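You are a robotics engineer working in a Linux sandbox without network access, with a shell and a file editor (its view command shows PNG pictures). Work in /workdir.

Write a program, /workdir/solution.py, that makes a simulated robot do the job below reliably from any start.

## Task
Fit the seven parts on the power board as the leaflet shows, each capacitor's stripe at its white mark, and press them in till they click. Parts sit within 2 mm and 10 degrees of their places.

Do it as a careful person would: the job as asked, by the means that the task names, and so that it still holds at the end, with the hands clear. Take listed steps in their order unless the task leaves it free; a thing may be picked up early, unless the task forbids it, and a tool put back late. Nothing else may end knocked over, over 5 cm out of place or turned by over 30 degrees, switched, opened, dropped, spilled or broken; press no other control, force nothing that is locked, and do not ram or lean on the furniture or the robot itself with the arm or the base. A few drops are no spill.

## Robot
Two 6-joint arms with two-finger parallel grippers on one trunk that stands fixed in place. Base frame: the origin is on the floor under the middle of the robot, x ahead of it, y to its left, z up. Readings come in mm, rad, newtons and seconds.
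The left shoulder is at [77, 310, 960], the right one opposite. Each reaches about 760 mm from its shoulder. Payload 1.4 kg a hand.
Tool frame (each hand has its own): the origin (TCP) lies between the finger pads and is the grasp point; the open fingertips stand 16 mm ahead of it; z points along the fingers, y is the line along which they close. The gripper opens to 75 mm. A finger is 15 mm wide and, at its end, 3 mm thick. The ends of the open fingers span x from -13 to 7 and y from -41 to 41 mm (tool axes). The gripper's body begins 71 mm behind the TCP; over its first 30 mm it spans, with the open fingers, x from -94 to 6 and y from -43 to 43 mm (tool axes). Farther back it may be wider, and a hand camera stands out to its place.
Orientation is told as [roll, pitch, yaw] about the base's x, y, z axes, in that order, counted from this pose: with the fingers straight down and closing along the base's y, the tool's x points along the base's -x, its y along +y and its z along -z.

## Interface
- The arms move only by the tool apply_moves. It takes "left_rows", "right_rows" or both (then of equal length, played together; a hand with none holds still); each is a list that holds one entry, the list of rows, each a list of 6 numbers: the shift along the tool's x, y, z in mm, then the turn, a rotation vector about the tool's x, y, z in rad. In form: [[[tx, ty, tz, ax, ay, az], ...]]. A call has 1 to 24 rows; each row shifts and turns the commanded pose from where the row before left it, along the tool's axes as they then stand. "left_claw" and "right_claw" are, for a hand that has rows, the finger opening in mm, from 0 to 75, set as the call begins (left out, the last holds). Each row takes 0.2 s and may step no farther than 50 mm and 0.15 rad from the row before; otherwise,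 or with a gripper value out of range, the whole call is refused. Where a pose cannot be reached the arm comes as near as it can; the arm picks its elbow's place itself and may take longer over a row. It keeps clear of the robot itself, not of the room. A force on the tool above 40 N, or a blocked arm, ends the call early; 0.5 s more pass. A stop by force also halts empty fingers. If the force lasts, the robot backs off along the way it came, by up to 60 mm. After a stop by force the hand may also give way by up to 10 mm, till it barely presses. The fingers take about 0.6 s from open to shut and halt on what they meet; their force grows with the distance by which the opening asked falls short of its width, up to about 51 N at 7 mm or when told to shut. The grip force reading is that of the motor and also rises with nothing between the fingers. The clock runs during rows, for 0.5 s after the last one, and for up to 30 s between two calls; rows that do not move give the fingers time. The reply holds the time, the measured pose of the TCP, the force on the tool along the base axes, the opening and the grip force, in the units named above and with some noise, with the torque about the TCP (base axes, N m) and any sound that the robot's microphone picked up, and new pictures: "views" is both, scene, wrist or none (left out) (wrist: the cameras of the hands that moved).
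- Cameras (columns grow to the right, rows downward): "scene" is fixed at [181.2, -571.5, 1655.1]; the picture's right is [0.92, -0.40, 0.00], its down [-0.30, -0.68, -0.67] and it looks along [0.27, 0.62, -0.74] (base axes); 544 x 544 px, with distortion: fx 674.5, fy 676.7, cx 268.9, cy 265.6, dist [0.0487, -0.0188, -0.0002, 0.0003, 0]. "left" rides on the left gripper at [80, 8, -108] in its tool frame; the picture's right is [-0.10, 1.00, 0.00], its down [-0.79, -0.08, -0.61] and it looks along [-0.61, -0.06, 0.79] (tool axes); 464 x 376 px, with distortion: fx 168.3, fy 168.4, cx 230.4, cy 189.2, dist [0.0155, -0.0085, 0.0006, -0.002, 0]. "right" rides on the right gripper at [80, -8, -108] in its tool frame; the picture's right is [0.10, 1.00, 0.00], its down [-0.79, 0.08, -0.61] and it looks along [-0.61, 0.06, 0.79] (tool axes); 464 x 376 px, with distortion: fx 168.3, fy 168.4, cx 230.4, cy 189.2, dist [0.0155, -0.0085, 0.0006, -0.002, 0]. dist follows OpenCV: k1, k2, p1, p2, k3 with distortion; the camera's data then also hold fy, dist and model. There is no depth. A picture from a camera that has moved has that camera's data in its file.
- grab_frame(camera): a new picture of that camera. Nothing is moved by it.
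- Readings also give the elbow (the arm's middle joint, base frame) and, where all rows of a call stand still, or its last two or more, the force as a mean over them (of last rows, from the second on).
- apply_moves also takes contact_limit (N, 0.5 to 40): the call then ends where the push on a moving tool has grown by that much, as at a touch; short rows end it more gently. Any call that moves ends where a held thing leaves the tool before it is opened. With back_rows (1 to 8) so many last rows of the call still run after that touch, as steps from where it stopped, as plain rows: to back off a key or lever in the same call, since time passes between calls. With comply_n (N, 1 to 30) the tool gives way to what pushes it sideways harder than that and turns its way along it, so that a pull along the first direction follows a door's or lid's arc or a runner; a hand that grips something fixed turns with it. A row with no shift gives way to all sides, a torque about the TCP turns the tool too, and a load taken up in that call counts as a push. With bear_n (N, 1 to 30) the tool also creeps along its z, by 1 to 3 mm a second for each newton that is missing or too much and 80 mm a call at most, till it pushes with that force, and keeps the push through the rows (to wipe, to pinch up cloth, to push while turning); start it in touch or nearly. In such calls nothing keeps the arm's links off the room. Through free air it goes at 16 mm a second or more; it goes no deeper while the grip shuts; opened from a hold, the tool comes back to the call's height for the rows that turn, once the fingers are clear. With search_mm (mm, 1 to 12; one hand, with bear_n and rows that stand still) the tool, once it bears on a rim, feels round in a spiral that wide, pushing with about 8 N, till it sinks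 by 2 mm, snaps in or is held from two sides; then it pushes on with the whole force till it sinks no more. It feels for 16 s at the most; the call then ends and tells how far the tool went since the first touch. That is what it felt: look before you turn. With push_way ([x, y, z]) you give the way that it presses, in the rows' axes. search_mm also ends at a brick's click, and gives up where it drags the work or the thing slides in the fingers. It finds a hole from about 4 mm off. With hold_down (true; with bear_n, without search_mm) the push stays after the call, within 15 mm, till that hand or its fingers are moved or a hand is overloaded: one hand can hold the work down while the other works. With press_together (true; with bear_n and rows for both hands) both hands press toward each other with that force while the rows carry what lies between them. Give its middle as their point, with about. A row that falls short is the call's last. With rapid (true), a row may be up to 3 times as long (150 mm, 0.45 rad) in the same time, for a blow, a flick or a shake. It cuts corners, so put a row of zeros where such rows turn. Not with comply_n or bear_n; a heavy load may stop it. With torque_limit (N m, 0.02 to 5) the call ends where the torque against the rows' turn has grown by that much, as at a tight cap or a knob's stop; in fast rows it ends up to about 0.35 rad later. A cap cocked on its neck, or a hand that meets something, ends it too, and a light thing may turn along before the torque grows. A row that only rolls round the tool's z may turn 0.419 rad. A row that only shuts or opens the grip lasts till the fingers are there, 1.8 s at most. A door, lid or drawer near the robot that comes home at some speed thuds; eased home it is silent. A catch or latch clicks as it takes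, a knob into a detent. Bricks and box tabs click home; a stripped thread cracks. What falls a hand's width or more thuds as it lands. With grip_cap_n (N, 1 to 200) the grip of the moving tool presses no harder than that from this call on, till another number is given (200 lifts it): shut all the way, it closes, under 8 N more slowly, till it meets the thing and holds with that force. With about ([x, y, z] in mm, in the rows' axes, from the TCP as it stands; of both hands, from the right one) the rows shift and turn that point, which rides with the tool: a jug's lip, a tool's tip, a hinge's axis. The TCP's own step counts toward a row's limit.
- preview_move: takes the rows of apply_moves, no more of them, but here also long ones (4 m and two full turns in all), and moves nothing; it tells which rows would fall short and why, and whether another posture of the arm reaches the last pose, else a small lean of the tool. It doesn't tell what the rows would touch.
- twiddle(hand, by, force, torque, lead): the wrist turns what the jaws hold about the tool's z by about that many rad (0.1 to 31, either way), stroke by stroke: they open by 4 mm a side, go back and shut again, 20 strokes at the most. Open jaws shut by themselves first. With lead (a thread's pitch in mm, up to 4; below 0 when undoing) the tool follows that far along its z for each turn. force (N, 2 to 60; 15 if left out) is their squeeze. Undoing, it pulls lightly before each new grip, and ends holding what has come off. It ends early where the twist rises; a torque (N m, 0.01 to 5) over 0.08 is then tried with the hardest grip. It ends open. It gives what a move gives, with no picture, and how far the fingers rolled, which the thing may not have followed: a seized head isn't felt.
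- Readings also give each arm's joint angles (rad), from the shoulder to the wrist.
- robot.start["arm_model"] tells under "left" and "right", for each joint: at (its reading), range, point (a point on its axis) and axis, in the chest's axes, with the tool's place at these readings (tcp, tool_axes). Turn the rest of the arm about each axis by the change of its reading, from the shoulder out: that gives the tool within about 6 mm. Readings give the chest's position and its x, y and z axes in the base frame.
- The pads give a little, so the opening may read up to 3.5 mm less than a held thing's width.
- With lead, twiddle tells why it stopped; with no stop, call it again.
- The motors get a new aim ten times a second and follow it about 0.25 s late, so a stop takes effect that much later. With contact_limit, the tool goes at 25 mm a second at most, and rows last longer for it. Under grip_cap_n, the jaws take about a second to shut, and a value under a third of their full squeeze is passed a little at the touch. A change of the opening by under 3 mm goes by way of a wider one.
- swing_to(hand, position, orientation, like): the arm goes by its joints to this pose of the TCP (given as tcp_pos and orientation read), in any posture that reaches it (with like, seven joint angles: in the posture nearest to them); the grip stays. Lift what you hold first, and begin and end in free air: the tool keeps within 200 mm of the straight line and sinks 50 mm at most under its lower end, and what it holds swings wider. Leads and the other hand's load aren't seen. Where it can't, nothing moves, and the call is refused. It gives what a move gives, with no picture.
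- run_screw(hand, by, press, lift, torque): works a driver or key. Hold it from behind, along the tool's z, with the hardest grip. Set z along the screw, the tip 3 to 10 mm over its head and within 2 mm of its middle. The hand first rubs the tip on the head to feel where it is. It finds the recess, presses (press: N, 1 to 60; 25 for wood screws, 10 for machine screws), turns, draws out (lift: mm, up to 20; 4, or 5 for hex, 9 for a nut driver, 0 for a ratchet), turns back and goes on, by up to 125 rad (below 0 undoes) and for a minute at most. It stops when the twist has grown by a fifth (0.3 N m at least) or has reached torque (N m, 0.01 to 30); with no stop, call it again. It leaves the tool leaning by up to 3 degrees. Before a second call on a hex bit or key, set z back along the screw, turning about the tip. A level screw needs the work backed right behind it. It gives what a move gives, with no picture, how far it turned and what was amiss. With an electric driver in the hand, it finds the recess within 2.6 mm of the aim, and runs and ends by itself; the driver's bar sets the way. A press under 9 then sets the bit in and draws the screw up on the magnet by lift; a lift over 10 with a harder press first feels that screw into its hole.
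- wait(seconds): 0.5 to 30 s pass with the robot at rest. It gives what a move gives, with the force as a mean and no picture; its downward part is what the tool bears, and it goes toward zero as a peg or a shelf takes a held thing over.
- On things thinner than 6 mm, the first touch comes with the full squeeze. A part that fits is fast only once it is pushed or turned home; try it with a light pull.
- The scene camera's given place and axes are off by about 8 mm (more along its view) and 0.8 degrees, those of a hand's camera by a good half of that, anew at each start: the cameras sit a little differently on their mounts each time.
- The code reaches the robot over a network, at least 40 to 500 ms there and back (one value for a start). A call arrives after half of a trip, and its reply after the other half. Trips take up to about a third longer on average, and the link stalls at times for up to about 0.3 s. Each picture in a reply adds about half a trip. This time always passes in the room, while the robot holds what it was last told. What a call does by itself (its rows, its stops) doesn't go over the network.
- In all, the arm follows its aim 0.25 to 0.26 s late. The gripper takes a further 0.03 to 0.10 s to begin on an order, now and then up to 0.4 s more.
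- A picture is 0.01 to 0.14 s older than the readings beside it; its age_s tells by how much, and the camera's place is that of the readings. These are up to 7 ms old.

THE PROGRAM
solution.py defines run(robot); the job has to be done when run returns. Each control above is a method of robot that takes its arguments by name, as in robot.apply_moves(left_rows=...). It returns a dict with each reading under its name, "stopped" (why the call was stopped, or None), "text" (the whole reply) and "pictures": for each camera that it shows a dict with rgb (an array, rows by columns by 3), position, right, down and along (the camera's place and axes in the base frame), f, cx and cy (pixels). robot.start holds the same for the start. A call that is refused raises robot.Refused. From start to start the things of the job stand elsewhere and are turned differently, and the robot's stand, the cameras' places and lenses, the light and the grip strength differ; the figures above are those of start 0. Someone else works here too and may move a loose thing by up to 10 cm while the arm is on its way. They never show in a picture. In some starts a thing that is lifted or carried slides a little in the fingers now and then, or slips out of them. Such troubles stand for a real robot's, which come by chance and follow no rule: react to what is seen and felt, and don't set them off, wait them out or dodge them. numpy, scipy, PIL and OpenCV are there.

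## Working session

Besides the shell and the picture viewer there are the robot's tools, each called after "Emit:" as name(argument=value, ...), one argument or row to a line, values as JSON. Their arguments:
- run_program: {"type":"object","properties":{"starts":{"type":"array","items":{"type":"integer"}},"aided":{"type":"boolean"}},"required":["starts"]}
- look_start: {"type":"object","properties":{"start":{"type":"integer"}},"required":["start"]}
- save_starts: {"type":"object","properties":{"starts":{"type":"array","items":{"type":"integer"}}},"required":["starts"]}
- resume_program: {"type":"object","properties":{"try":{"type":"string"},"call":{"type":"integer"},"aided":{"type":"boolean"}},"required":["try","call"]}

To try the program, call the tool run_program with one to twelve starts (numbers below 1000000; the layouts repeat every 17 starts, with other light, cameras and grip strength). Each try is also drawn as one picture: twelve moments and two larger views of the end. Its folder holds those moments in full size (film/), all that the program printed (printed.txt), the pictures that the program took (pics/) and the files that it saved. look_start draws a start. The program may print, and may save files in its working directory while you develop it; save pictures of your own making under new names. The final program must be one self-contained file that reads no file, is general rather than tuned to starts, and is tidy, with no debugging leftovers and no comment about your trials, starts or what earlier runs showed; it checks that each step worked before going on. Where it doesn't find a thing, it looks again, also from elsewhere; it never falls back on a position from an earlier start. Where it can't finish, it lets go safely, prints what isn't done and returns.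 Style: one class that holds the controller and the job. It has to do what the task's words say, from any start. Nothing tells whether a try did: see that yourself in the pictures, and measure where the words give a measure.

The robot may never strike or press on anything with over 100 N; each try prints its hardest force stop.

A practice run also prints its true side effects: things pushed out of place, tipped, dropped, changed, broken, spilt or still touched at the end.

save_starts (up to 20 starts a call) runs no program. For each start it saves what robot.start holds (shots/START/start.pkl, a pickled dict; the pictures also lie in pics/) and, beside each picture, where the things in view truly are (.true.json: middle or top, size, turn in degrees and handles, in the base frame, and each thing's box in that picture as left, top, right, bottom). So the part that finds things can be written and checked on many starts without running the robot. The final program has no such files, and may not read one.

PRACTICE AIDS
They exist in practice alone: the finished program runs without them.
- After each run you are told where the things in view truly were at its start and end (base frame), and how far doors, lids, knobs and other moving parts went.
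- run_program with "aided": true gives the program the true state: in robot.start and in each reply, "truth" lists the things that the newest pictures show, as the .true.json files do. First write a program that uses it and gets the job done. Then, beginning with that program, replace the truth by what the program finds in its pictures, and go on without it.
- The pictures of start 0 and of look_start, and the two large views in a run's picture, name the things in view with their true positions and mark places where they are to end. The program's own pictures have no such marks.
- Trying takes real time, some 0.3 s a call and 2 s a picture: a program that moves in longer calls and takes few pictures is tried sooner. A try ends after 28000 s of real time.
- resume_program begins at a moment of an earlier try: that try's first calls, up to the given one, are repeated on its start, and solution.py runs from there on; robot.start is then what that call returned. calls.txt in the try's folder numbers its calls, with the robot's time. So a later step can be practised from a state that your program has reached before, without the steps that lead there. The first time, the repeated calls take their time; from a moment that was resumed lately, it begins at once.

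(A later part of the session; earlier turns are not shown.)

```bash
cd /workdir; cat src/60_plan* src/68_choose*
```

```text
    # ------------------------------------------------------------ keeping clear

    def stance(self, hand, q=None, opening=None, load=None):
        """The room that an arm takes up, with the part that it holds (load: the part and its pose in the hand)."""
        q = self.joints[hand] if q is None else q
        opening = round(self.claw_width(hand) if opening is None else opening)
        tool = true_pose(hand, self.unknowns[hand], q, self.slack[hand])
        load = self.held[hand] if load is None else load
        balls, radii = arm_balls(hand, q)
        return Record(hand=hand, tool=tool, back=inv(tool), opening=opening, balls=balls, radii=radii,
                      points=carry(tool, hand_points(hand, opening)),
                      load=carry(tool @ load.grip, load.part.kind.points) if load else np.zeros((0, 3)))

    def claw_width(self, hand):
        return self.opening(hand) if self.held[hand] else self.claw[hand]

    def fixed_gap(self, points):
        """Distance of points from the table and the fixtures."""
        return np.min([points[..., 2] - TABLE_Z] + [box_distance(points @ box.back[:3, :3].T + box.back[:3, 3], box.half)
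                                                    for box in self.fixtures.values()], 0)

    def parts_near(self, places, skip=None):
        return [part for part in self.parts if part.pose is not None and part is not skip
                and norm(part.pose[:3, 3] - places, axis=-1).min() < 200]

    def hand_gaps(self, hand, tools, opening, skip=None, body_margin=0.0):
        """Distance of a hand, in each of a stack of poses, from all that lies and stands about."""
        body = carry(tools, body_points(hand, opening))
        gaps = [self.fixed_gap(carry(tools, finger_points(opening))), self.fixed_gap(body) - body_margin,
                body[..., 0] - TRUNK_X]
        for part in self.parts_near(tools[:, :3, 3], skip):
            local = carry(inv(tools) @ part.pose, part.kind.points)
            gaps += [finger_distance(local, opening), body_distance(local, hand, opening) - body_margin]
        return np.hstack(gaps).min(1)

    def room_gap(self, stance):
        """Distance of an arm and its load from all that lies and stands about."""
        gaps = [self.hand_gaps(stance.hand, stance.tool[None], stance.opening), self.fixed_gap(stance.balls) - stance.radii]
        if len(stance.load):
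            gaps += [self.fixed_gap(stance.load)] + [part_distance(part.kind, carry(inv(part.pose), stance.load))
                                                     for part in self.parts_near(stance.tool[:3, 3])]
        return np.hstack(gaps).min()

    @staticmethod
    def arms_gap(a, b, hands=True):
        """Distance between the two arms; that between their hands may be left out."""
        gap = (norm(a.balls[:, None] - b.balls, axis=2) - a.radii[:, None] - b.radii).min()
        for one, two in ((a, b), (b, a)):
            points = np.vstack([one.points, one.load]) if hands else one.points[:0]
            radii = np.r_[np.zeros(len(points)), one.radii]
            local = carry(two.back, np.vstack([points, one.balls]))
            near = norm(local - (-20, 0, -80), axis=1) < 260
            if near.any():
                gap = min(gap, (hand_distance(local[near], two.hand, two.opening) - radii[near]).min())
        return gap

    def gap(self, hand, q, other=None):
        stance = self.stance(hand, q)
        return min(self.room_gap(stance), self.arms_gap(stance, other or self.stance(OTHER[hand])))

    def route(self, hand, goal):
        """A way of motor angles to goal that keeps clear of everything; None if none is found."""
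        other, start = self.stance(OTHER[hand]), self.joints[hand]
        ends = [(forward(hand, q)[:3, 3], min(self.gap(hand, q, other), 25.0) - 3) for q in (start, goal)]

        def clear(a, b):
            for q in joint_line(hand, a, b, 20.0, 0.12):
                place = forward(hand, q)[:3, 3]
                if self.gap(hand, q, other) < min([22.0] + [gap + 0.15 * norm(place - end) for end, gap in ends]):
                    return False
            return True

        def eased(q, height, back):
            frame = forward(hand, q)
            return inverse(hand, shift(z=height) @ frame @ shift(z=-back), 0.03)

        def ways():
            yield []
            for height, back in ((40, 20), (0, 70), (100, 30)):
                first, last = eased(start, height, back), eased(goal, height, back)
                for via in ([first], [last], [first, last], [first, self.rest_joints[hand], last]):
                    yield [q for q in via if q is not None]
            yield self.trail[hand]
            yield self.trail[hand] + [self.rest_joints[hand]]
            chance = np.random.default_rng(0)
            for _ in range(60):
                middle = start + (goal - start) * chance.uniform(0.2, 0.8) + chance.normal(0, 0.35, 6) - (0, 0.2, 0, 0, 0, 0)
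                yield [np.clip(middle, LOWEST + 0.05, HIGHEST - 0.05)]

        for via in ways():
            stops = [start] + via + [goal]
            if all(clear(a, b) for a, b in zip(stops, stops[1:])):
                return [q for a, b in zip(stops, stops[1:]) for q in joint_line(hand, a, b, 36.0, 0.12)]
        return None

    def follow(self, hand, goal, way, rest, **options):
        start = self.joints[hand]
        if way is None or not self.drive({hand: self.against_friction(hand, way)}, rest, **options):
            self.shunned[hand].append(goal)
            raise Mishap(f"the {hand} arm has no clear way")
        self.trail[hand] = way[-2::-1] + [start]

    def travel(self, hand, goal, rest=2, **options):
        """Takes an arm to the motor angles goal by a clear way; the other arm makes way if its hand is empty."""
        idle = not self.held[OTHER[hand]]
        crowded = idle and self.arms_gap(self.stance(hand, goal), self.stance(OTHER[hand])) < 70
        way = None if crowded else self.route(hand, goal)
        if way is None and idle:
            self.park(OTHER[hand])
            way = self.route(hand, goal)
        self.follow(hand, goal, way, rest, **options)

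    def park(self, hand):
        goal = self.rest_joints[hand]
        if abs(self.joints[hand] - goal).max() > 0.1:
            self.follow(hand, goal, self.route(hand, goal), 0)

    # ------------------------------------------------------------ choosing where to look from

    def sight_gap(self, start, end, stances, reach):
        """How near hands come to the line of sight, from the camera to within reach of its end."""
        length = norm(end - start)
        points = start + unit(end - start) * np.arange(30, max(length - reach, 31), 4)[:, None]
        return min(hand_distance(carry(s.back, points), s.hand, s.opening).min() for s in stances)

    def joints_to_see(self, hand, aim, margin=0.06):
        """Motor angles that bring the camera to the place of aim, with the tool along its axes."""
        return self.joints_for(hand, aim @ pose(None, -self.eye(hand)[:3, 3]), margin)

    def viewpoint(self, hand, target, cost, distances, elevations, reach=10.0, margin=15.0):
        """Motor angles for a free view of target. cost rates the camera's place; None if there is no view."""
        other, options = self.stance(OTHER[hand]), []
        turns = np.array(list(itertools.product((22, 34, 12), (0, -25, 25), (0, -45, 45, -90, 90))))
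        penalties = abs(turns - (22, 0, 0)) @ (1 / 100, 1 / 150, 1 / 400)
        ahead = inv(aimed_camera(np.zeros(3), 0, 0, 0, 37.6, 0, 0))
        turns = np.array([ahead @ aimed_camera(np.zeros(3), 0, 0, 0, *angles) for angles in turns])
        for way in itertools.product(distances, elevations, range(-150, 151, 15)):
            aim = aimed_camera(target, *way, 37.6, 0, 0)
            rating = cost(aim[:3, 3])
            if rating is not None and self.sight_gap(aim[:3, 3], target, [other], reach) > 2:
                tools = aim @ turns @ pose(None, -self.eye(hand)[:3, 3])
                q = self.rough_joints(hand, tools)
                totals = rating + penalties + 0.08 * abs(q - self.joints[hand]).max(1)
                usable = (leeway(q) > 0.05) & (tools[:, 2, 3] > TABLE_Z + TIP_Z + margin)
                options += zip(totals[usable], tools[usable])
        options.sort(key=lambda option: option[0])
        opening, shut_off = round(self.claw_width(hand)), list(self.shunned[hand])
        for first in range(0, len(options), 100):
            tools = np.array([tool for _, tool in options[first:first + 100]])
            fingers = carry(other.back @ tools, finger_points(opening)[::3])
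            tools = tools[hand_distance(fingers, other.hand, other.opening).min(1) > margin]
            for tool in tools[self.hand_gaps(hand, tools, opening) > margin] if len(tools) else ():
                q = self.joints_for(hand, tool)
                stance = None if q is None else self.stance(hand, q)
                if (stance and self.arms_gap(stance, other) > margin and self.room_gap(stance) > margin
                        and self.sight_gap((tool @ self.eye(hand))[:3, 3], target, [stance], 0) > 6
                        and len(shut_off) < len(self.shunned[hand]) + 4 and all(abs(q - old).max() > 0.3 for old in shut_off)):
                    if self.route(hand, q):
                        return q
                    shut_off.append(q)
        return None

    # ------------------------------------------------------------ choosing grasps

    def posture_costs(self, hand, tools, far):
        """Rates a stack of tool poses that are reached from the poses far; inf where the arm can't take them."""
        q, before = self.rough_joints(hand, tools), self.rough_joints(hand, far)
        margin, elbow = np.minimum(leeway(q), leeway(before)), np.minimum(q, before)[:, 2]
        costs = 0.05 / np.maximum(margin, 0.01) + 0.1 / np.maximum(elbow - 0.3, 0.01)
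        for failed in self.shunned[hand]:
            costs += 3 * np.exp(-((q - failed) ** 2).sum(1) / 0.2)
        return np.where((margin > 0.065) & (elbow > 0.5), costs, np.inf)

    def grasp_costs(self, hand, frame, grasps, room, back, skip=None):
        """Rates grasps on a part at frame, with the fingers open by room; inf where they can't be taken.

        The tool must also be able to stand back by that shift, or along its own axis if back is a number."""
        tools = frame @ grasps["tool"]
        lean = np.arccos(np.clip(-tools[:, 2, 2], -1, 1))
        costs = self.posture_costs(hand, tools, tools @ shift(z=-back) if np.isscalar(back) else pose(None, back) @ tools)
        tips = carry(tools, np.array([(FLAT_X, 0, TIP_Z), (FINGER_BACK[-1], 0, TIP_Z)]))
        costs[(lean > 57 * DEG) | (self.fixed_gap(tips).min(1) < -0.3)] = np.inf
        costs += (lean / (45 * DEG)) ** 2 + 40 / grasps["area"]
        tested, gaps = self.some_of(costs, 2500), np.full(len(grasps), -1.0)
        for width in np.unique(grasps["width"][tested]):
            some = tested[grasps["width"][tested] == width]
            gaps[some] = self.hand_gaps(hand, tools[some], round(width + room), skip, BODY_MARGIN)
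        return costs + np.where(gaps > -0.3, 3 / np.maximum(gaps, 1.2) + 3 * np.maximum(1.2 - gaps, 0), np.inf)

    def pick_options(self, part, hand, frame):
        """The grasps by which a hand can pick a part up from this pose, and their costs."""
        kind, up = part.kind, frame[2, :3]
        if kind.round and abs(up[2]) < 0.9:
            grasps = spun(self.grasps[kind.name], [math.atan2(up[0], -up[1])])
        else:
            grasps = self.all_grasps(kind)
        upward = up @ grasps["tool"][:, :3, :3]
        some = (upward[:, 2] < -0.5) & (abs(upward[:, 1]) < 0.65)
        costs = self.grasp_costs(hand, frame, grasps[some], APPROACH_ROOM, STAND_OFF, part) + (upward[some, 1] / 0.3) ** 2
        return grasps[some][costs < np.inf], costs[costs < np.inf]

    def seats(self, part):
        """The poses, in the board's frame, in which a part sits right."""
        return [shift(*part.place) @ pose(rot_z(spin)) for spin in (0, math.pi)[:1 + part.kind.half_turn]]

    def seat_costs(self, part, hand, grasps):
        """Rates grasps for setting a part into the board, for each of its seats."""
        kind, tools = part.kind, grasps["tool"]
        offset = (grasps["centre"] - kind.tips.mean(0)) * (1, 1, 0)
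        lever = norm(np.cross(offset, tools[:, :3, 1]), axis=1)
        extra = (lever / 4) ** 2 + kind.round * (1 + tools[:, 1, 0]) * 0.6
        return np.array([self.grasp_costs(hand, self.board @ seat, grasps, RELEASE_ROOM, HOVER * UP, part) + extra
                         for seat in self.seats(part)])

    def some_of(self, costs, count, spread=1.5):
        """Numbers of some of the options that can be taken; the cheaper are the likelier."""
        chosen = np.argsort(costs - spread * self.chance.gumbel(size=len(costs)))[:count]
        return chosen[costs[chosen] < np.inf]

    def all_grasps(self, kind):
        grasps = self.grasps[kind.name]
        return spun(grasps, np.arange(0, 180, 22.5) * DEG) if kind.round else grasps

    def seat_options(self, part, hand, count):
        """Some of the grasps by which a hand can set a part into the board, and their costs."""
        grasps = self.all_grasps(part.kind)
        grasps = grasps[grasps["tool"][:, 2, 2] < -0.5]
        costs = self.seat_costs(part, hand, grasps).min(0)
        some = self.some_of(costs, count)
        return grasps[some], costs[some]

    def passing_costs(self, hand, give, takes):
        return passing_costs(hand, give, takes, self.eye(OTHER[hand])[:3, 3])

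    def aloft_costs(self, hand, tools):
        """Rates tool poses for work in the air: low over the table, so that a part that drops doesn't go far."""
        corners = carry(tools, np.vstack([hand_boxes(hand, 0)[0], (0, 0, TIP_Z), -WRIST_TO_TCP]))
        spare = np.minimum(corners[..., 2] - BOARD_Z - 45, corners[..., 0] - TRUNK_X - 15) - (45, 35, 15, 20, 5, 45)
        costs = self.posture_costs(hand, tools, tools @ shift(z=-STAND_OFF)) + (tools[:, 2, 3] - BOARD_Z - 60) / 150
        return np.where(spare.min(1) > 0, costs, np.inf)

    def aloft_poses(self, hand):
        """Tool poses between the robot and the board, turned every way, with their costs."""
        costs = self.aloft_costs(hand, self.aloft)
        return self.aloft[costs < np.inf], costs[costs < np.inf]

    def meeting(self, hand, poses, across, opening):
        """The best of a hand's poses for meeting the other hand, which is to stand at across from it."""
        tools, costs = poses
        costs = costs + self.aloft_costs(OTHER[hand], tools @ across)
        for k in np.argsort(costs)[:8]:
            aims = [(hand, tools[k])] + [(OTHER[hand], tools[k] @ across @ shift(z=-back)) for back in (0, STAND_OFF)]
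            joints = [self.joints_for(*aim) for aim in aims]
            if costs[k] == np.inf or any(q is None for q in joints):
                continue
            giver, *takers = (self.stance(arm, q, opening) for (arm, _), q in zip(aims, joints))
            if (min(self.room_gap(stance) for stance in (giver, *takers)) > 20
                    and min(self.arms_gap(giver, taker, hands=False) for taker in takers) > 30):
                return Record(cost=costs[k], joints=joints[0])
        return None

    def best_pass(self, part, hand, gives, costs, passes):
        """The cheapest plan to pass a part on from one of the grasps gives and into the board; None if there is none."""
        some_gives = self.some_of(costs, 120 if passes == 1 else 20)
        gives, costs, count = gives[some_gives], costs[some_gives], min(PAIRS // len(some_gives), 3000)
        if passes == 1:
            takes, later = self.seat_options(part, OTHER[hand], count)
        else:
            takes = self.chance.choice(self.all_grasps(part.kind), count)
            later = 40 / takes["area"]
        totals = costs[:, None] + [self.passing_costs(hand, give, takes) for give in gives] + later + passes * PASSING
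        if passes == 2:
            some, (ends, last) = self.some_of(totals.min(0), 120, 0.5), self.seat_options(part, hand, 200)
            onward = [np.min(last + self.passing_costs(OTHER[hand], take, ends), initial=np.inf) for take in takes[some]]
            takes, totals = takes[some], totals[:, some] + onward
        poses, plans, tried = self.aloft_poses(hand), [], []
        for flat in np.argsort(totals, None)[:600]:
            number, take, cost = flat // len(takes), takes[flat % len(takes)], totals.flat[flat]
            if cost == np.inf or len(tried) > 60 or any(plan.cost < cost + 1.5 for plan in plans):
                break
            across = inv(gives[number]["tool"]) @ take["tool"]
            if all(norm(across[:3, :3] - old) > 0.3 for old in tried):
                tried.append(across[:3, :3])
                meeting = self.meeting(hand, poses, across, take["width"] + APPROACH_ROOM)
                if meeting:
                    plans.append(Record(cost=cost + meeting.cost, hand=hand, number=some_gives[number], take=take,
                                        joints=meeting.joints, seat=None))
        return min(plans, key=lambda plan: plan.cost, default=None)

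    def plan(self, part, options, may_lay_down):
        """The cheapest way of a part into the board; options tells for each hand the grasps it may begin with.

        The plan names the hand, the grasp's number and what comes next: the seat, the other hand's grasp, or
        neither, if the part is first to be laid down where it is easier to get at."""
        options, plans = {hand: some for hand, some in options.items() if len(some[0])}, []
        for hand, (grasps, costs) in options.items():
            totals = costs + self.seat_costs(part, hand, grasps)
            seat, number = np.unravel_index(totals.argmin(), totals.shape)
            plans.append(Record(cost=totals.min(), hand=hand, number=number, take=None, seat=self.seats(part)[seat]))
            if may_lay_down:
                plans.append(Record(cost=costs.min() + LAYING_DOWN + 4 * part.laid_down, hand=hand,
                                    number=costs.argmin(), take=None, seat=None))
        for passes in (1, 2):
            for hand, (grasps, costs) in sorted(options.items(), key=lambda option: option[1][1].min()):
                if all(plan.cost > costs.min() + 2 + passes * (PASSING + 3) for plan in plans):
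                    plans += filter(None, [self.best_pass(part, hand, grasps, costs, passes)])
        return min((plan for plan in plans if plan.cost < np.inf), key=lambda plan: plan.cost, default=None)

    def laying_options(self, hand, on_pins=False):
        """Poses on the free table in which a hand can lay down what it holds, and their costs."""
        held = self.held[hand]
        kind, grasp = held.part.kind, grasp_of(held.part.kind, held.grip)
        ground = map_points(TABLE_Z + 40)[::12, ::12]
        spare = cv2.distanceTransform(self.open_table.astype(np.uint8), cv2.DIST_L2, 3)[::12, ::12] * MAP_STEP
        for box in self.fixtures.values():
            spare = np.minimum(spare, box_distance(carry(box.back, ground), box.half + (0, 0, 40)))
        for part in self.parts_near(ground):
            spare = np.minimum(spare, norm(ground - part.pose[:3, 3], axis=2) - 25)
        free = (spare > 30) & (abs(ground[..., 0] - 390) < 130) & (abs(ground[..., 1]) < 420)
        places, roomy = ground[free], 40 / spare[free]
        ways = np.cross(UP, held.grip[1, :3]) * np.array([[1], [-1]]) if kind.round else kind.rests[1:]
        frames, costs = [], []
        for way, yaw, drop in itertools.product([*ways] + [UP] * on_pins, range(0, 360, 30), (1, 5, 12)):
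            rotation = rot_z(yaw * DEG) @ turn_between(unit(way), UP)
            origin = -rotation @ kind.middle * (1, 1, 0) + (drop - 40 - (kind.points @ rotation[2]).min()) * UP
            for k in self.some_of(roomy, 8):
                frames.append(pose(rotation, places[k] + origin))
                costs.append(roomy[k] + 0.4 * drop + 2 * (angle_between(way, held.upward) > 20 * DEG))
        if not frames:
            raise Mishap("there is no free place on the table")
        frames = np.array(frames)
        return frames, costs + self.grasp_costs(hand, frames, np.tile(grasp, len(frames)), RELEASE_ROOM, HOVER * UP)

    def best_laying(self, hand):
        """The pose in which to lay a part down so that it is easiest to get into the board from there."""
        part = self.held[hand].part
        frames, costs = self.laying_options(hand)
        some, options, origins = self.some_of(costs, 16, 0.6), {}, {}
        if not len(some):
            raise Mishap(f"the {hand} hand can't lay the {part.kind.name} down")
        for picker in SIDE:
            picks = [self.pick_options(part, picker, frames[k]) for k in some]
            origins[picker] = np.repeat(some, [len(grasps) for grasps, _ in picks])
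            options[picker] = np.hstack([grasps for grasps, _ in picks]), np.hstack([c for _, c in picks]) + costs[origins[picker]]
        plan = self.plan(part, options, False)
        return frames[origins[plan.hand][plan.number] if plan else costs.argmin()]
```

```bash
cd /workdir; cat src/70_hold* src/75_insert* src/80_job*
```

```text
    # ------------------------------------------------------------ a part in the hand

    def hand_shot(self, hand, view, step=0.5):
        """A shot of the part that a hand holds, in that hand's tool frame."""
        held, other = self.held[hand], inv(view.other) @ self.eye(view.hand)
        kind = held.part.kind
        shot = make_shot(view, self.eye(hand) if view.hand == hand else other, carry(held.grip, kind.middle),
                         kind.radius + 9, step)
        shot.cover = np.minimum(self.own_hand(view, shot.rays, 0.8, shot.turned),
                                finger_depth(shot.rays, other @ shot.turned, view.other_opening, 1.5))
        shot.slip = 0.1 if view.hand == hand else 2.5
        return shot

    def line_up(self, view):
        """Corrects where a view has the other hand, by the part that this holds."""
        held = self.held[OTHER[view.hand]]
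        for reach in (6, 1.5):
            move = lined_up(held.part.kind, held.grip, self.hand_shot(OTHER[view.hand], view, 0.9), reach)
            view.other = view.other @ pose(None, move)

    def check_grip(self, hand, view):
        """Follows small shifts of a part in the fingers; after a larger one it has to be inspected anew."""
        held = self.held[hand]
        kind = held.part.kind
        fit = refine(kind, held.grip, [self.hand_shot(hand, view)], holding_prior(kind, held.anchor, 0.8, 0.015, 0.1),
                     (1, 0.5, 0, 0))
        off = apart(kind, fit.pose, held.anchor)
        self.log("grip", hand, kind.name, deg6(off), "miss", fit.miss, fit.area, fit.cost, self.versus(kind, self.tool(hand) @ fit.pose))  #DBG
        self.keep("grip", hand, [view], held.anchor, fit.pose, kind.name)  #DBG
        held.grip = fit.pose
        if norm(off[:3]) > 2.5 or abs(off[4]) > 3 * DEG:
            held.doubt = 1.0
            raise Mishap(f"the {kind.name} has shifted in the fingers")

    def show(self, hand, side):
        """Turns a side of the held part, given in the tool's frame, to the other hand's camera. Gives both views."""
        held, other = self.held[hand], OTHER[hand]
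        tools, costs = self.aloft_poses(hand)
        costs = (costs - 4 * tools[:, :3, :3] @ side @ unit((-0.3, -0.8 * SIDE[hand], 0.55))
                 + 0.4 * abs(self.rough_joints(hand, tools) - self.joints[hand]).max(1))
        for q in (self.joints_for(hand, tools[k]) for k in np.argsort(costs)[:30]):
            if q is not None and self.room_gap(self.stance(hand, q)) > 20:
                self.travel(hand, q, views="wrist")
                break
        own, tool = self.look(hand), self.tool(hand)
        centre, facing = carry(tool @ held.grip, held.part.kind.middle), tool[:3, :3] @ side

        def cost(eye):
            way, radius = unit(eye - centre), held.part.kind.radius
            behind = centre - way * np.arange(radius + 12, 300, 8)[:, None]
            near_hand = hand_distance(carry(inv(tool), behind), hand, held.width) - radius
            near_fixture = min(box_distance(carry(box.back, behind), box.half).min() for box in self.fixtures.values())
            return (norm(eye - centre) / 70 - 4 * way @ facing + 1.5 * ramp(-near_hand.min(), -5, radius)
                    + 0.5 * ramp(-near_fixture, -40, 0))

        q = self.viewpoint(other, centre, cost, (95, 115, 145), (10, 25, 40, 55), held.part.kind.radius + 2)
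        if q is None:
            self.shunned[hand].append(self.joints[hand])
            raise Mishap(f"the {other} hand's camera gets no view of the {held.part.kind.name}")
        self.travel(other, q, views="wrist")
        view = self.look(other)
        self.park(other)
        self.line_up(view)
        return [own, view]

    def inspect(self, hand):
        """Shows the held part to the other hand's camera till it is sure how the part sits in the fingers."""
        held = self.held[hand]
        part, kind, seen = held.part, held.part.kind, [unit(self.eye(hand)[:3, 3])]
        for _ in range(4):
            ratings = ((SIDES @ np.transpose(seen)).max(1) + 0.6 * SIDES[:, 1] ** 2 + 4 * ramp(-SIDES[:, 2], 0.2, 0.8)
                       + 2 * kind.round * SIDES @ held.grip[:3, 1])
            views = self.show(hand, SIDES[ratings.argmin()])
            seen.append(unit((inv(views[1].other) @ self.eye(OTHER[hand]))[:3, 3] - carry(held.grip, kind.middle)))
            shots, fits = [self.hand_shot(hand, view) for view in views], []
            ways = part.ways + [Record(turn=twin, cost=SURE) for twin in kind.twins]
            for way, lean in itertools.product(ways, (0, -0.25, 0.25) if held.doubt >= 1 else [0]):
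                anchor = held.grip @ way.turn
                hold = pinch_of(kind, anchor)
                if (way is ways[0] or not lean) and hold.width == held.width:
                    anchor = centred(kind, anchor)
                    prior = holding_prior(kind, anchor, 0.8 + 2 * held.doubt, 0.02 + 0.2 * held.doubt, 0.4)
                    fits.append(refine(kind, nudged(kind, anchor, lean * np.eye(6)[4]), shots, prior, (2, 1, 0.5, 0, 0)))
                    fits[-1].cost += way.cost
            best = weigh(part, fits)
            self.log("inspect", kind.name, deg6(apart(kind, best.pose, held.grip)), "sd", deg6(np.sqrt(np.diag(best.spread))), "miss", best.miss, best.area, [int(fit.cost) for fit in fits], [int(way.cost) for way in part.ways], best.slips[1], self.versus(kind, self.tool(hand) @ best.pose))  #DBG
            self.keep("inspect", hand, views, held.grip, best.pose, kind.name)  #DBG
            held.grip = held.anchor = best.pose
            stripe_seen = not kind.round or best.pose[:3, 2] @ best.spread[3:, 3:] @ best.pose[:3, 2] < (3 * DEG) ** 2
            if stripe_seen and len(part.ways) == 1:
                break
        if not stripe_seen:
            raise Mishap(f"the {kind.name}'s stripe isn't to be seen")
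        held.doubt = 0.0

    # ------------------------------------------------------------ taking and giving

    def confirm(self, part, views):
        """Checks in new views that a part still lies in its place. Gives its pose as they tell it."""
        kind, before = part.kind, part.pose
        centre = carry(before, kind.middle)
        older = [view for view, _, _ in self.views_of(centre, part.views, 2)]
        shots = [self.table_shot(view, centre, kind.radius + 9, 0.65, part) for view in views[::-1] + older]
        for number, shot in enumerate(shots):
            shot.slip = 0.3 if number < len(views) else 2.0
        fits = [refine(kind, before @ way.turn, shots, lying_prior(kind, 0.02, 1.0), (2, 1, 0.5, 0, 0))
                for way in (part.ways if len(views) == 1 else part.ways[:1])]
        for fit, way in zip(fits, part.ways):
            fit.alone = compare(kind, pose(None, fit.slips[0]) @ fit.pose, shots[0], slopes=False)
            fit.cost = way.cost + EVIDENCE * fit.alone.cost
        best = weigh(part, fits) if len(views) == 1 else fits[0]
        self.log("confirm", kind.name, deg6(apart(kind, best.pose, before)), "miss", best.miss, best.alone.miss, best.alone.area, best.alone.cost, [int(way.cost) for way in part.ways], self.versus(kind, best.pose))  #DBG
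        self.keep("confirm", views[0].hand, views[-1:], before, best.pose, kind.name)  #DBG
        if best.alone.area > 80 and best.alone.cost > -0.5 * best.alone.area:
            raise Moved(f"the {kind.name} isn't where it was")
        part.pose = best.pose
        if norm(turn_of(followed(kind, np.eye(4), before, best.pose))) > 25 * DEG:
            raise Mishap(f"the {kind.name} lies otherwise than it seemed")
        if best.miss + best.alone.miss > 0.5 and part.doubted < 2:
            part.doubted += 1
            raise Mishap(f"it isn't clear how the {kind.name} lies")
        return best.pose

    def offered(self, hand, views):
        """The pose of the part that the other hand holds out, as this hand's new views tell it."""
        held = self.held[OTHER[hand]]
        kind = held.part.kind
        if len(views) == 1:
            self.line_up(views[0])
        else:
            views[-1].other = inv(self.tool(hand)) @ self.camera(views[0]) @ inv(self.eye(hand)) @ views[0].other
        shots = [self.hand_shot(OTHER[hand], view) for view in views]
        for shot in shots:
            shot.slip = 0.3
        trust = trusting(2.2, 2.2, 2.2, 0.015, 0.015, 0.015)
        fit = refine(kind, held.grip, shots, lambda frame: (apart(kind, frame, held.grip), trust), (1.5, 1, 0.5, 0, 0))
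        self.log("offered", kind.name, deg6(apart(kind, fit.pose, held.grip)), "lined", twist_of(inv(self.tool(OTHER[hand])) @ self.tool(hand) @ views[-1].other)[:3], "sd", np.sqrt(np.diag(fit.spread))[:3], "miss", fit.miss, fit.area, fit.cost)  #DBG
        self.keep("offered", OTHER[hand], views[-1:], held.grip, fit.pose, kind.name)  #DBG
        return self.tool(hand) @ views[-1].other @ fit.pose

    def close_on(self, hand, hold):
        """Shuts the fingers, gently at first. Tells whether they have the part by this pinch."""
        self.set_claw(hand, 0, 5, grip_cap_n=6)
        self.log("closing", hand, self.opening(hand), hold.width)  #DBG
        self.set_claw(hand, 0, 2, grip_cap_n=hold.force)
        self.log("closed", hand, self.opening(hand), hold.width, self.reply[hand + "_gripper_force"], self.force(hand))  #DBG
        return abs(self.opening(hand) + 1.0 - hold.width) < 2.0

    def take(self, part, hand, grasp, frame, locate):
        """Grips a part that is expected at frame; locate tells its pose from new views."""
        kind, target, lead, views = part.kind, frame @ grasp["tool"], 0.0, []
        hold = pinch_of(kind, inv(grasp["tool"]))
        self.claw[hand] = hold.width + APPROACH_ROOM
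        self.travel(hand, self.joints_near(hand, target @ shift(z=-STAND_OFF)), views="wrist")
        try:
            for short in (13, 0):
                views.append(self.look(hand))
                seen = locate(views)
                target, frame = followed(kind, target, frame, seen), seen
                lead = self.approach(hand, target @ shift(z=-short), -16 * target[:3, 2], lead, 2 if short else 3)
            if not self.close_on(hand, hold):
                self.shunned[hand].append(self.joints[hand])
                self.set_claw(hand, hold.width + APPROACH_ROOM)
                raise Mishap(f"the {hand} hand's fingers missed the {kind.name}")
        except Mishap:
            self.straight(hand, target @ shift(z=-STAND_OFF))
            raise
        grip = centred(kind, inv(self.tool(hand)) @ frame)
        self.held[hand] = Record(part=part, width=hold.width, grip=grip, anchor=grip, upward=frame[2, :3], doubt=0.0)

    def pick(self, part):
        options = {hand: self.pick_options(part, hand, part.pose) for hand in SIDE}
        plan = self.plan(part, options, True)
        if plan is None:
            self.forget([self.hand_for(part.pose[:3, 3])])
            raise Mishap(f"no hand gets at the {part.kind.name}")
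        hand, kind = plan.hand, part.kind
        self.log("PICK", kind.name, hand, plan.cost, "seat" if plan.seat is not None else "pass" if plan.take is not None else "lay", options[hand][0][plan.number]["width"], options[hand][0][plan.number]["area"], (part.pose @ options[hand][0][plan.number]["tool"])[:3, 2])  #DBG
        try:
            self.take(part, hand, options[hand][0][plan.number], part.pose, functools.partial(self.confirm, part))
        except Moved:
            self.forget([self.hand_for(part.pose[:3, 3])])
            raise
        except Mishap:
            part.pose, part.last_seen = None, carry(part.pose, kind.middle)
            raise
        upright, part.pose = part.pose[2, 2] > 0.99, None
        self.held[hand].doubt = 0.3 if not upright else 0.05 * (kind.round or len(part.ways) > 1)
        if ALWAYS: self.held[hand].doubt += 0.01  #DBG
        self.lift(hand, step=6.0)

    def hand_over(self, hand, plan):
        held, other = self.held[hand], OTHER[hand]
        self.travel(hand, plan.joints, views="wrist")
        self.check_grip(hand, self.look(hand))
        try:
            self.take(held.part, other, plan.take, self.tool(hand) @ held.grip, functools.partial(self.offered, other))
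        except Mishap:
            self.shunned[hand].append(plan.joints)
            held.doubt = 0.3
            raise
        self.held[hand], self.held[other].doubt = None, 0.1
        self.set_claw(hand, held.width + RELEASE_ROOM)
        self.withdraw(hand)

    def lay_down(self, hand, frame):
        held = self.held[hand]
        target = frame @ inv(held.grip)
        self.travel(hand, self.joints_near(hand, shift(z=HOVER) @ target))
        self.approach(hand, target, 16 * UP, self.approach(hand, shift(z=10) @ target, 16 * UP, tries=2), 1)
        self.held[hand], held.part.last_seen = None, carry(frame, held.part.kind.middle)
        held.part.laid_down += 1
        self.set_claw(hand, held.width + RELEASE_ROOM)
        self.lift(hand)

    # ------------------------------------------------------------ setting a part into the board

    def aim_at(self, hand, seat):
        """Holds the part just over its seat and looks. Gives the seat's pose as this hand's camera has it."""
        held = self.held[hand]
        self.straight(hand, shift(z=17) @ self.board @ seat @ inv(held.grip), views="wrist")
        view = self.look(hand)
        seen = self.sight_board(view, hidden=self.hidden_in(view, (), self.seated() + [(held.part.kind, self.tool(hand) @ held.grip)]))
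        self.check_grip(hand, view)
        return (self.camera(view) @ inv(view.on_board) if seen else self.board) @ seat

    def feel_in(self, hand, seat, lead):
        """Lowers the pins onto the board, rubs them round in a spiral so that they drop into their holes, and presses.

        lead is what the joints are to be led by; gives a better one."""
        rows, phase = [(0, 0, z, 0, (0, 0, 0)) for z in (12, 10.5, 9, 8, 8, 5.5, 3)], self.chance.uniform(0, 2 * math.pi)
        for k in range(14):
            x, y, _ = rot_z(phase + k * 60 * DEG)[:, 0] * math.sin((k + 1) * 12 * DEG) ** 0.7
            rows.append((2.5 * x, 2.5 * y, 3, 4 * DEG * math.sin(1.37 * k + 0.7), (0.45 * x, 0.45 * y, -1.5)))
        rows += [(0, 0, 0, 0, (0, 0, -push)) for push in (3.5, 5)]
        play = self.unknowns[hand][12:18]
        aims, commands, side = [self.joints[hand] + play * self.slack[hand]], [], np.zeros(6)
        for x, y, z, yaw, force in rows:
            tool = seat @ pose(rot_z(yaw), (x, y, z)) @ inv(self.held[hand].grip)
            aims.append(self.joints_near(hand, tool) + play * self.slack[hand])
            side = np.clip(side + (aims[-1] - aims[-2]) / 0.001, -1, 1)
            commands.append(self.pushing(hand, aims[-1], seat[:3, 3], seat[:3, :3] @ force) + (DEAD_BAND - play) * side)
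        self.drive({hand: [q + lead for q in commands[:5]]}, 0)
        self.log("  above", deg6(twist_of(inv(seat) @ self.tool(hand) @ self.held[hand].grip)), np.rint((aims[5] - self.joints[hand] - play * self.slack[hand]) * 1e3), np.rint(lead * 1e3))  #DBG
        lead = np.clip(lead + 0.7 * (aims[5] - self.joints[hand] - play * self.slack[hand]), -0.015, 0.015)
        self.drive({hand: [q + lead for q in commands[5:]]}, 0)
        self.log("  pressed", deg6(twist_of(inv(seat) @ self.tool(hand) @ self.held[hand].grip)), self.force(hand), self.heard)  #DBG
        return lead

    def press(self, hand, point, forces):
        """Presses down at a point with these forces in turn, from where the arm stands."""
        q = self.joints[hand]
        self.drive({hand: [self.pushing(hand, q, point, -force * UP) for force in forces]}, 0)

    def clicked(self):
        """Tells whether the last thing heard is a part snapping in."""
        return bool(self.heard) and self.heard[-1] != "pop"

    def insert(self, hand, seat):
        held = self.held[hand]
        part, lead = held.part, np.zeros(6)
        self.travel(hand, self.joints_near(hand, shift(z=HOVER) @ self.board @ seat @ inv(held.grip)))
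        self.heard = []
        try:
            for count in range(12):
                if count % 3 == 0:
                    frame = self.aim_at(hand, seat)
                spread = min(0.3 * count, 1.8)
                ray = (self.tool(hand) @ self.eye(hand))[:3, 3] - frame[:3, 3]
                aside = spread * (self.chance.normal() * unit(ray * (1, 1, 0)) + 0.5 * self.chance.normal(size=3) * (1, 1, 0))
                self.log("CYCLE", part.kind.name, count, aside)  #DBG
                lead = self.feel_in(hand, pose(None, aside) @ frame @ pose(rot_z(spread * 2 * DEG * self.chance.normal())), lead)
                if not self.clicked() and (self.tool(hand) @ held.grip)[2, 3] < frame[2, 3] + 0.3:
                    self.press(hand, frame[:3, 3], (8, 11, 14))
                if self.clicked():
                    self.press(hand, frame[:3, 3], (4, 2.5))
                    if self.clicked():
                        return self.let_go(hand, seat)
            held.doubt, part.ways = 1.0, [Record(turn=turned, cost=0.0) for turned in [np.eye(4)] + part.kind.twins]
            self.shunned[hand].append(self.joints[hand])
            raise Mishap(f"the {part.kind.name} doesn't go into its holes")
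        except Mishap:
            self.lift(hand)
            raise

    def let_go(self, hand, seat):
        """Opens the fingers as far as there is room, and leaves the seated part."""
        held, tool = self.held[hand], self.tool(hand)[None]
        part, self.held[hand] = held.part, None
        gaps = {room: self.hand_gaps(hand, shift(z=4) @ tool, round(held.width + room))[0] for room in (RELEASE_ROOM, 12, 18)}
        part.pose, part.seated = self.board @ seat, True
        self.set_claw(hand, held.width + max(room for room, gap in gaps.items() if gap > min(gaps[RELEASE_ROOM] - 0.5, 4)))
        self.log("released", self.opening(hand), self.heard)  #DBG
        try:
            self.lift(hand)
        finally:
            part.fast = self.clicked()

    def press_home(self, part):
        """Presses on a seated part's top with the shut fingers."""
        top = np.r_[part.kind.tips.mean(0)[:2] * 0.5, part.kind.height]
        pokes = np.array([(tool_pose(top, yaw * DEG, pitch * DEG) @ shift(z=-TIP_Z), 0, 100, top)
                          for yaw in range(0, 360, 20) for pitch in (0, 15, 30)], GRASP)
        costs = {hand: self.grasp_costs(hand, part.pose, pokes, 0, HOVER * UP, part) for hand in SIDE}
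        hand = min(SIDE, key=lambda hand: costs[hand].min())
        if costs[hand].min() == np.inf:
            raise Mishap(f"no hand gets at the {part.kind.name}'s top")
        target = part.pose @ pokes["tool"][costs[hand].argmin()]
        self.claw[hand] = 0.0
        self.travel(hand, self.joints_near(hand, shift(z=30) @ target))
        lead = self.approach(hand, shift(z=9) @ target, 16 * UP)
        self.heard = []
        way = self.against_friction(hand, [self.joints_near(hand, shift(z=z) @ target) for z in (6, 3, 0)], lead)
        self.drive({hand: way + [self.pushing(hand, way[-1], target[:3, 3], -force * UP) for force in (3, 6, 9)]})
        self.lift(hand)
        part.fast = self.clicked()
        if not part.fast:
            self.shunned[hand].append(way[-1])
            raise Mishap(f"the {part.kind.name} doesn't click")

    # ------------------------------------------------------------ the job

    def prepare_job(self):
        self.chance = np.random.default_rng(0)
        self.grasps = {kind.name: grasps_of(kind) for kind in (JACK, CHOKE, SMALL_CAP, TRANSFORMER, HEAT_SINK, LARGE_CAP)}
        self.held = {hand: None for hand in SIDE}
        self.shunned = {hand: [] for hand in SIDE}
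        self.parts = [Record(kind=kind, place=place, pose=None, last_seen=None, seated=False, fast=False,
                             laid_down=0, doubted=0, searches=0) for kind, place in LEAFLET]
        self.white = {hand: np.full(3, 255.0) for hand in SIDE}
        self.fixtures = dict(SURROUNDINGS)
        self.open_table = np.zeros((len(MAP_Y), len(MAP_X)), bool)
        self.rest_joints = {hand: inverse(hand, tool_pose((265, 400 * side, 960), 0, 15 * DEG)) for hand, side in SIDE.items()}
        self.aloft = np.tile(np.eye(4), (12000, 1, 1))
        self.aloft[:, :3, :3] = Rotation.from_quat(self.chance.normal(size=(12000, 4))).as_matrix()
        self.aloft[:, :3, 3] = self.chance.uniform((300, -120, 855), (420, 120, 960), (12000, 3))

    def advance(self, part):
        """Takes a part one step on its way into the board."""
        hand = self.holder(part)
        if part.seated:
            self.press_home(part)
        elif hand is None and part.pose is None:
            self.find_again(part)
        elif hand is None:
            self.pick(part)
        elif self.held[hand].doubt:
            self.inspect(hand)
        else:
            plan = self.plan(part, {hand: (grasp_of(part.kind, self.held[hand].grip)[None], np.zeros(1))}, True)
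            self.log("PLAN", part.kind.name, hand, plan.cost, "seat" if plan.seat is not None else ("pass", plan.take["width"], plan.take["area"], self.passing_costs(hand, grasp_of(part.kind, self.held[hand].grip), plan.take[None])) if plan.take is not None else "lay", grasp_of(part.kind, self.held[hand].grip)["area"])  #DBG
            if plan.seat is not None:
                self.insert(hand, plan.seat)
            elif plan.take is not None:
                self.hand_over(hand, plan)
            else:
                self.lay_down(hand, self.best_laying(hand))

    def attempt(self, step, *arguments):
        """Tells whether a step worked, and prints why if it didn't."""
        try:
            step(*arguments)
        except (Mishap, self.robot.Refused) as mishap:
            print(f"Setback: {mishap}.")
            self.log("!!!", mishap)  #DBG
            return False
        return True

    def fit(self, part):
        self.shunned, setbacks = {hand: [] for hand in SIDE}, 0
        self.log("=====", part.kind.name, time.process_time())  #DBG
        for _ in range(40):
            setbacks += not self.attempt(self.advance, part)
            if part.fast or setbacks > SETBACKS or part.searches > 1 and part in self.missing():
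                break
            if self.reply["clock"] > LIMIT: break  #DBG
        for hand in SIDE:
            if self.held[hand]:
                self.attempt(self.put_away, hand)

    def put_away(self, hand):
        frames, costs = self.laying_options(hand, on_pins=True)
        if costs.min() == np.inf:
            raise Mishap(f"the {hand} hand can't lay its part down")
        self.lay_down(hand, frames[costs.argmin()])

    def run(self):
        if any(self.attempt(self.survey) for _ in range(2)):
            self.attempt(self.find_parts, list(SIDE))
            for part in self.parts:
                if self.reply["clock"] > LIMIT: break  #DBG
                if not any(self.held.values()):
                    self.fit(part)
            for hand in list(SIDE) * 2:
                self.attempt(self.park, hand)
        undone = [part.kind.name for part in self.parts if not part.fast]
        print("Not fitted: " + ", ".join(undone) + "." if undone else "All seven parts have clicked in.")


def run(robot):
    BoardFitter(robot).run()
```

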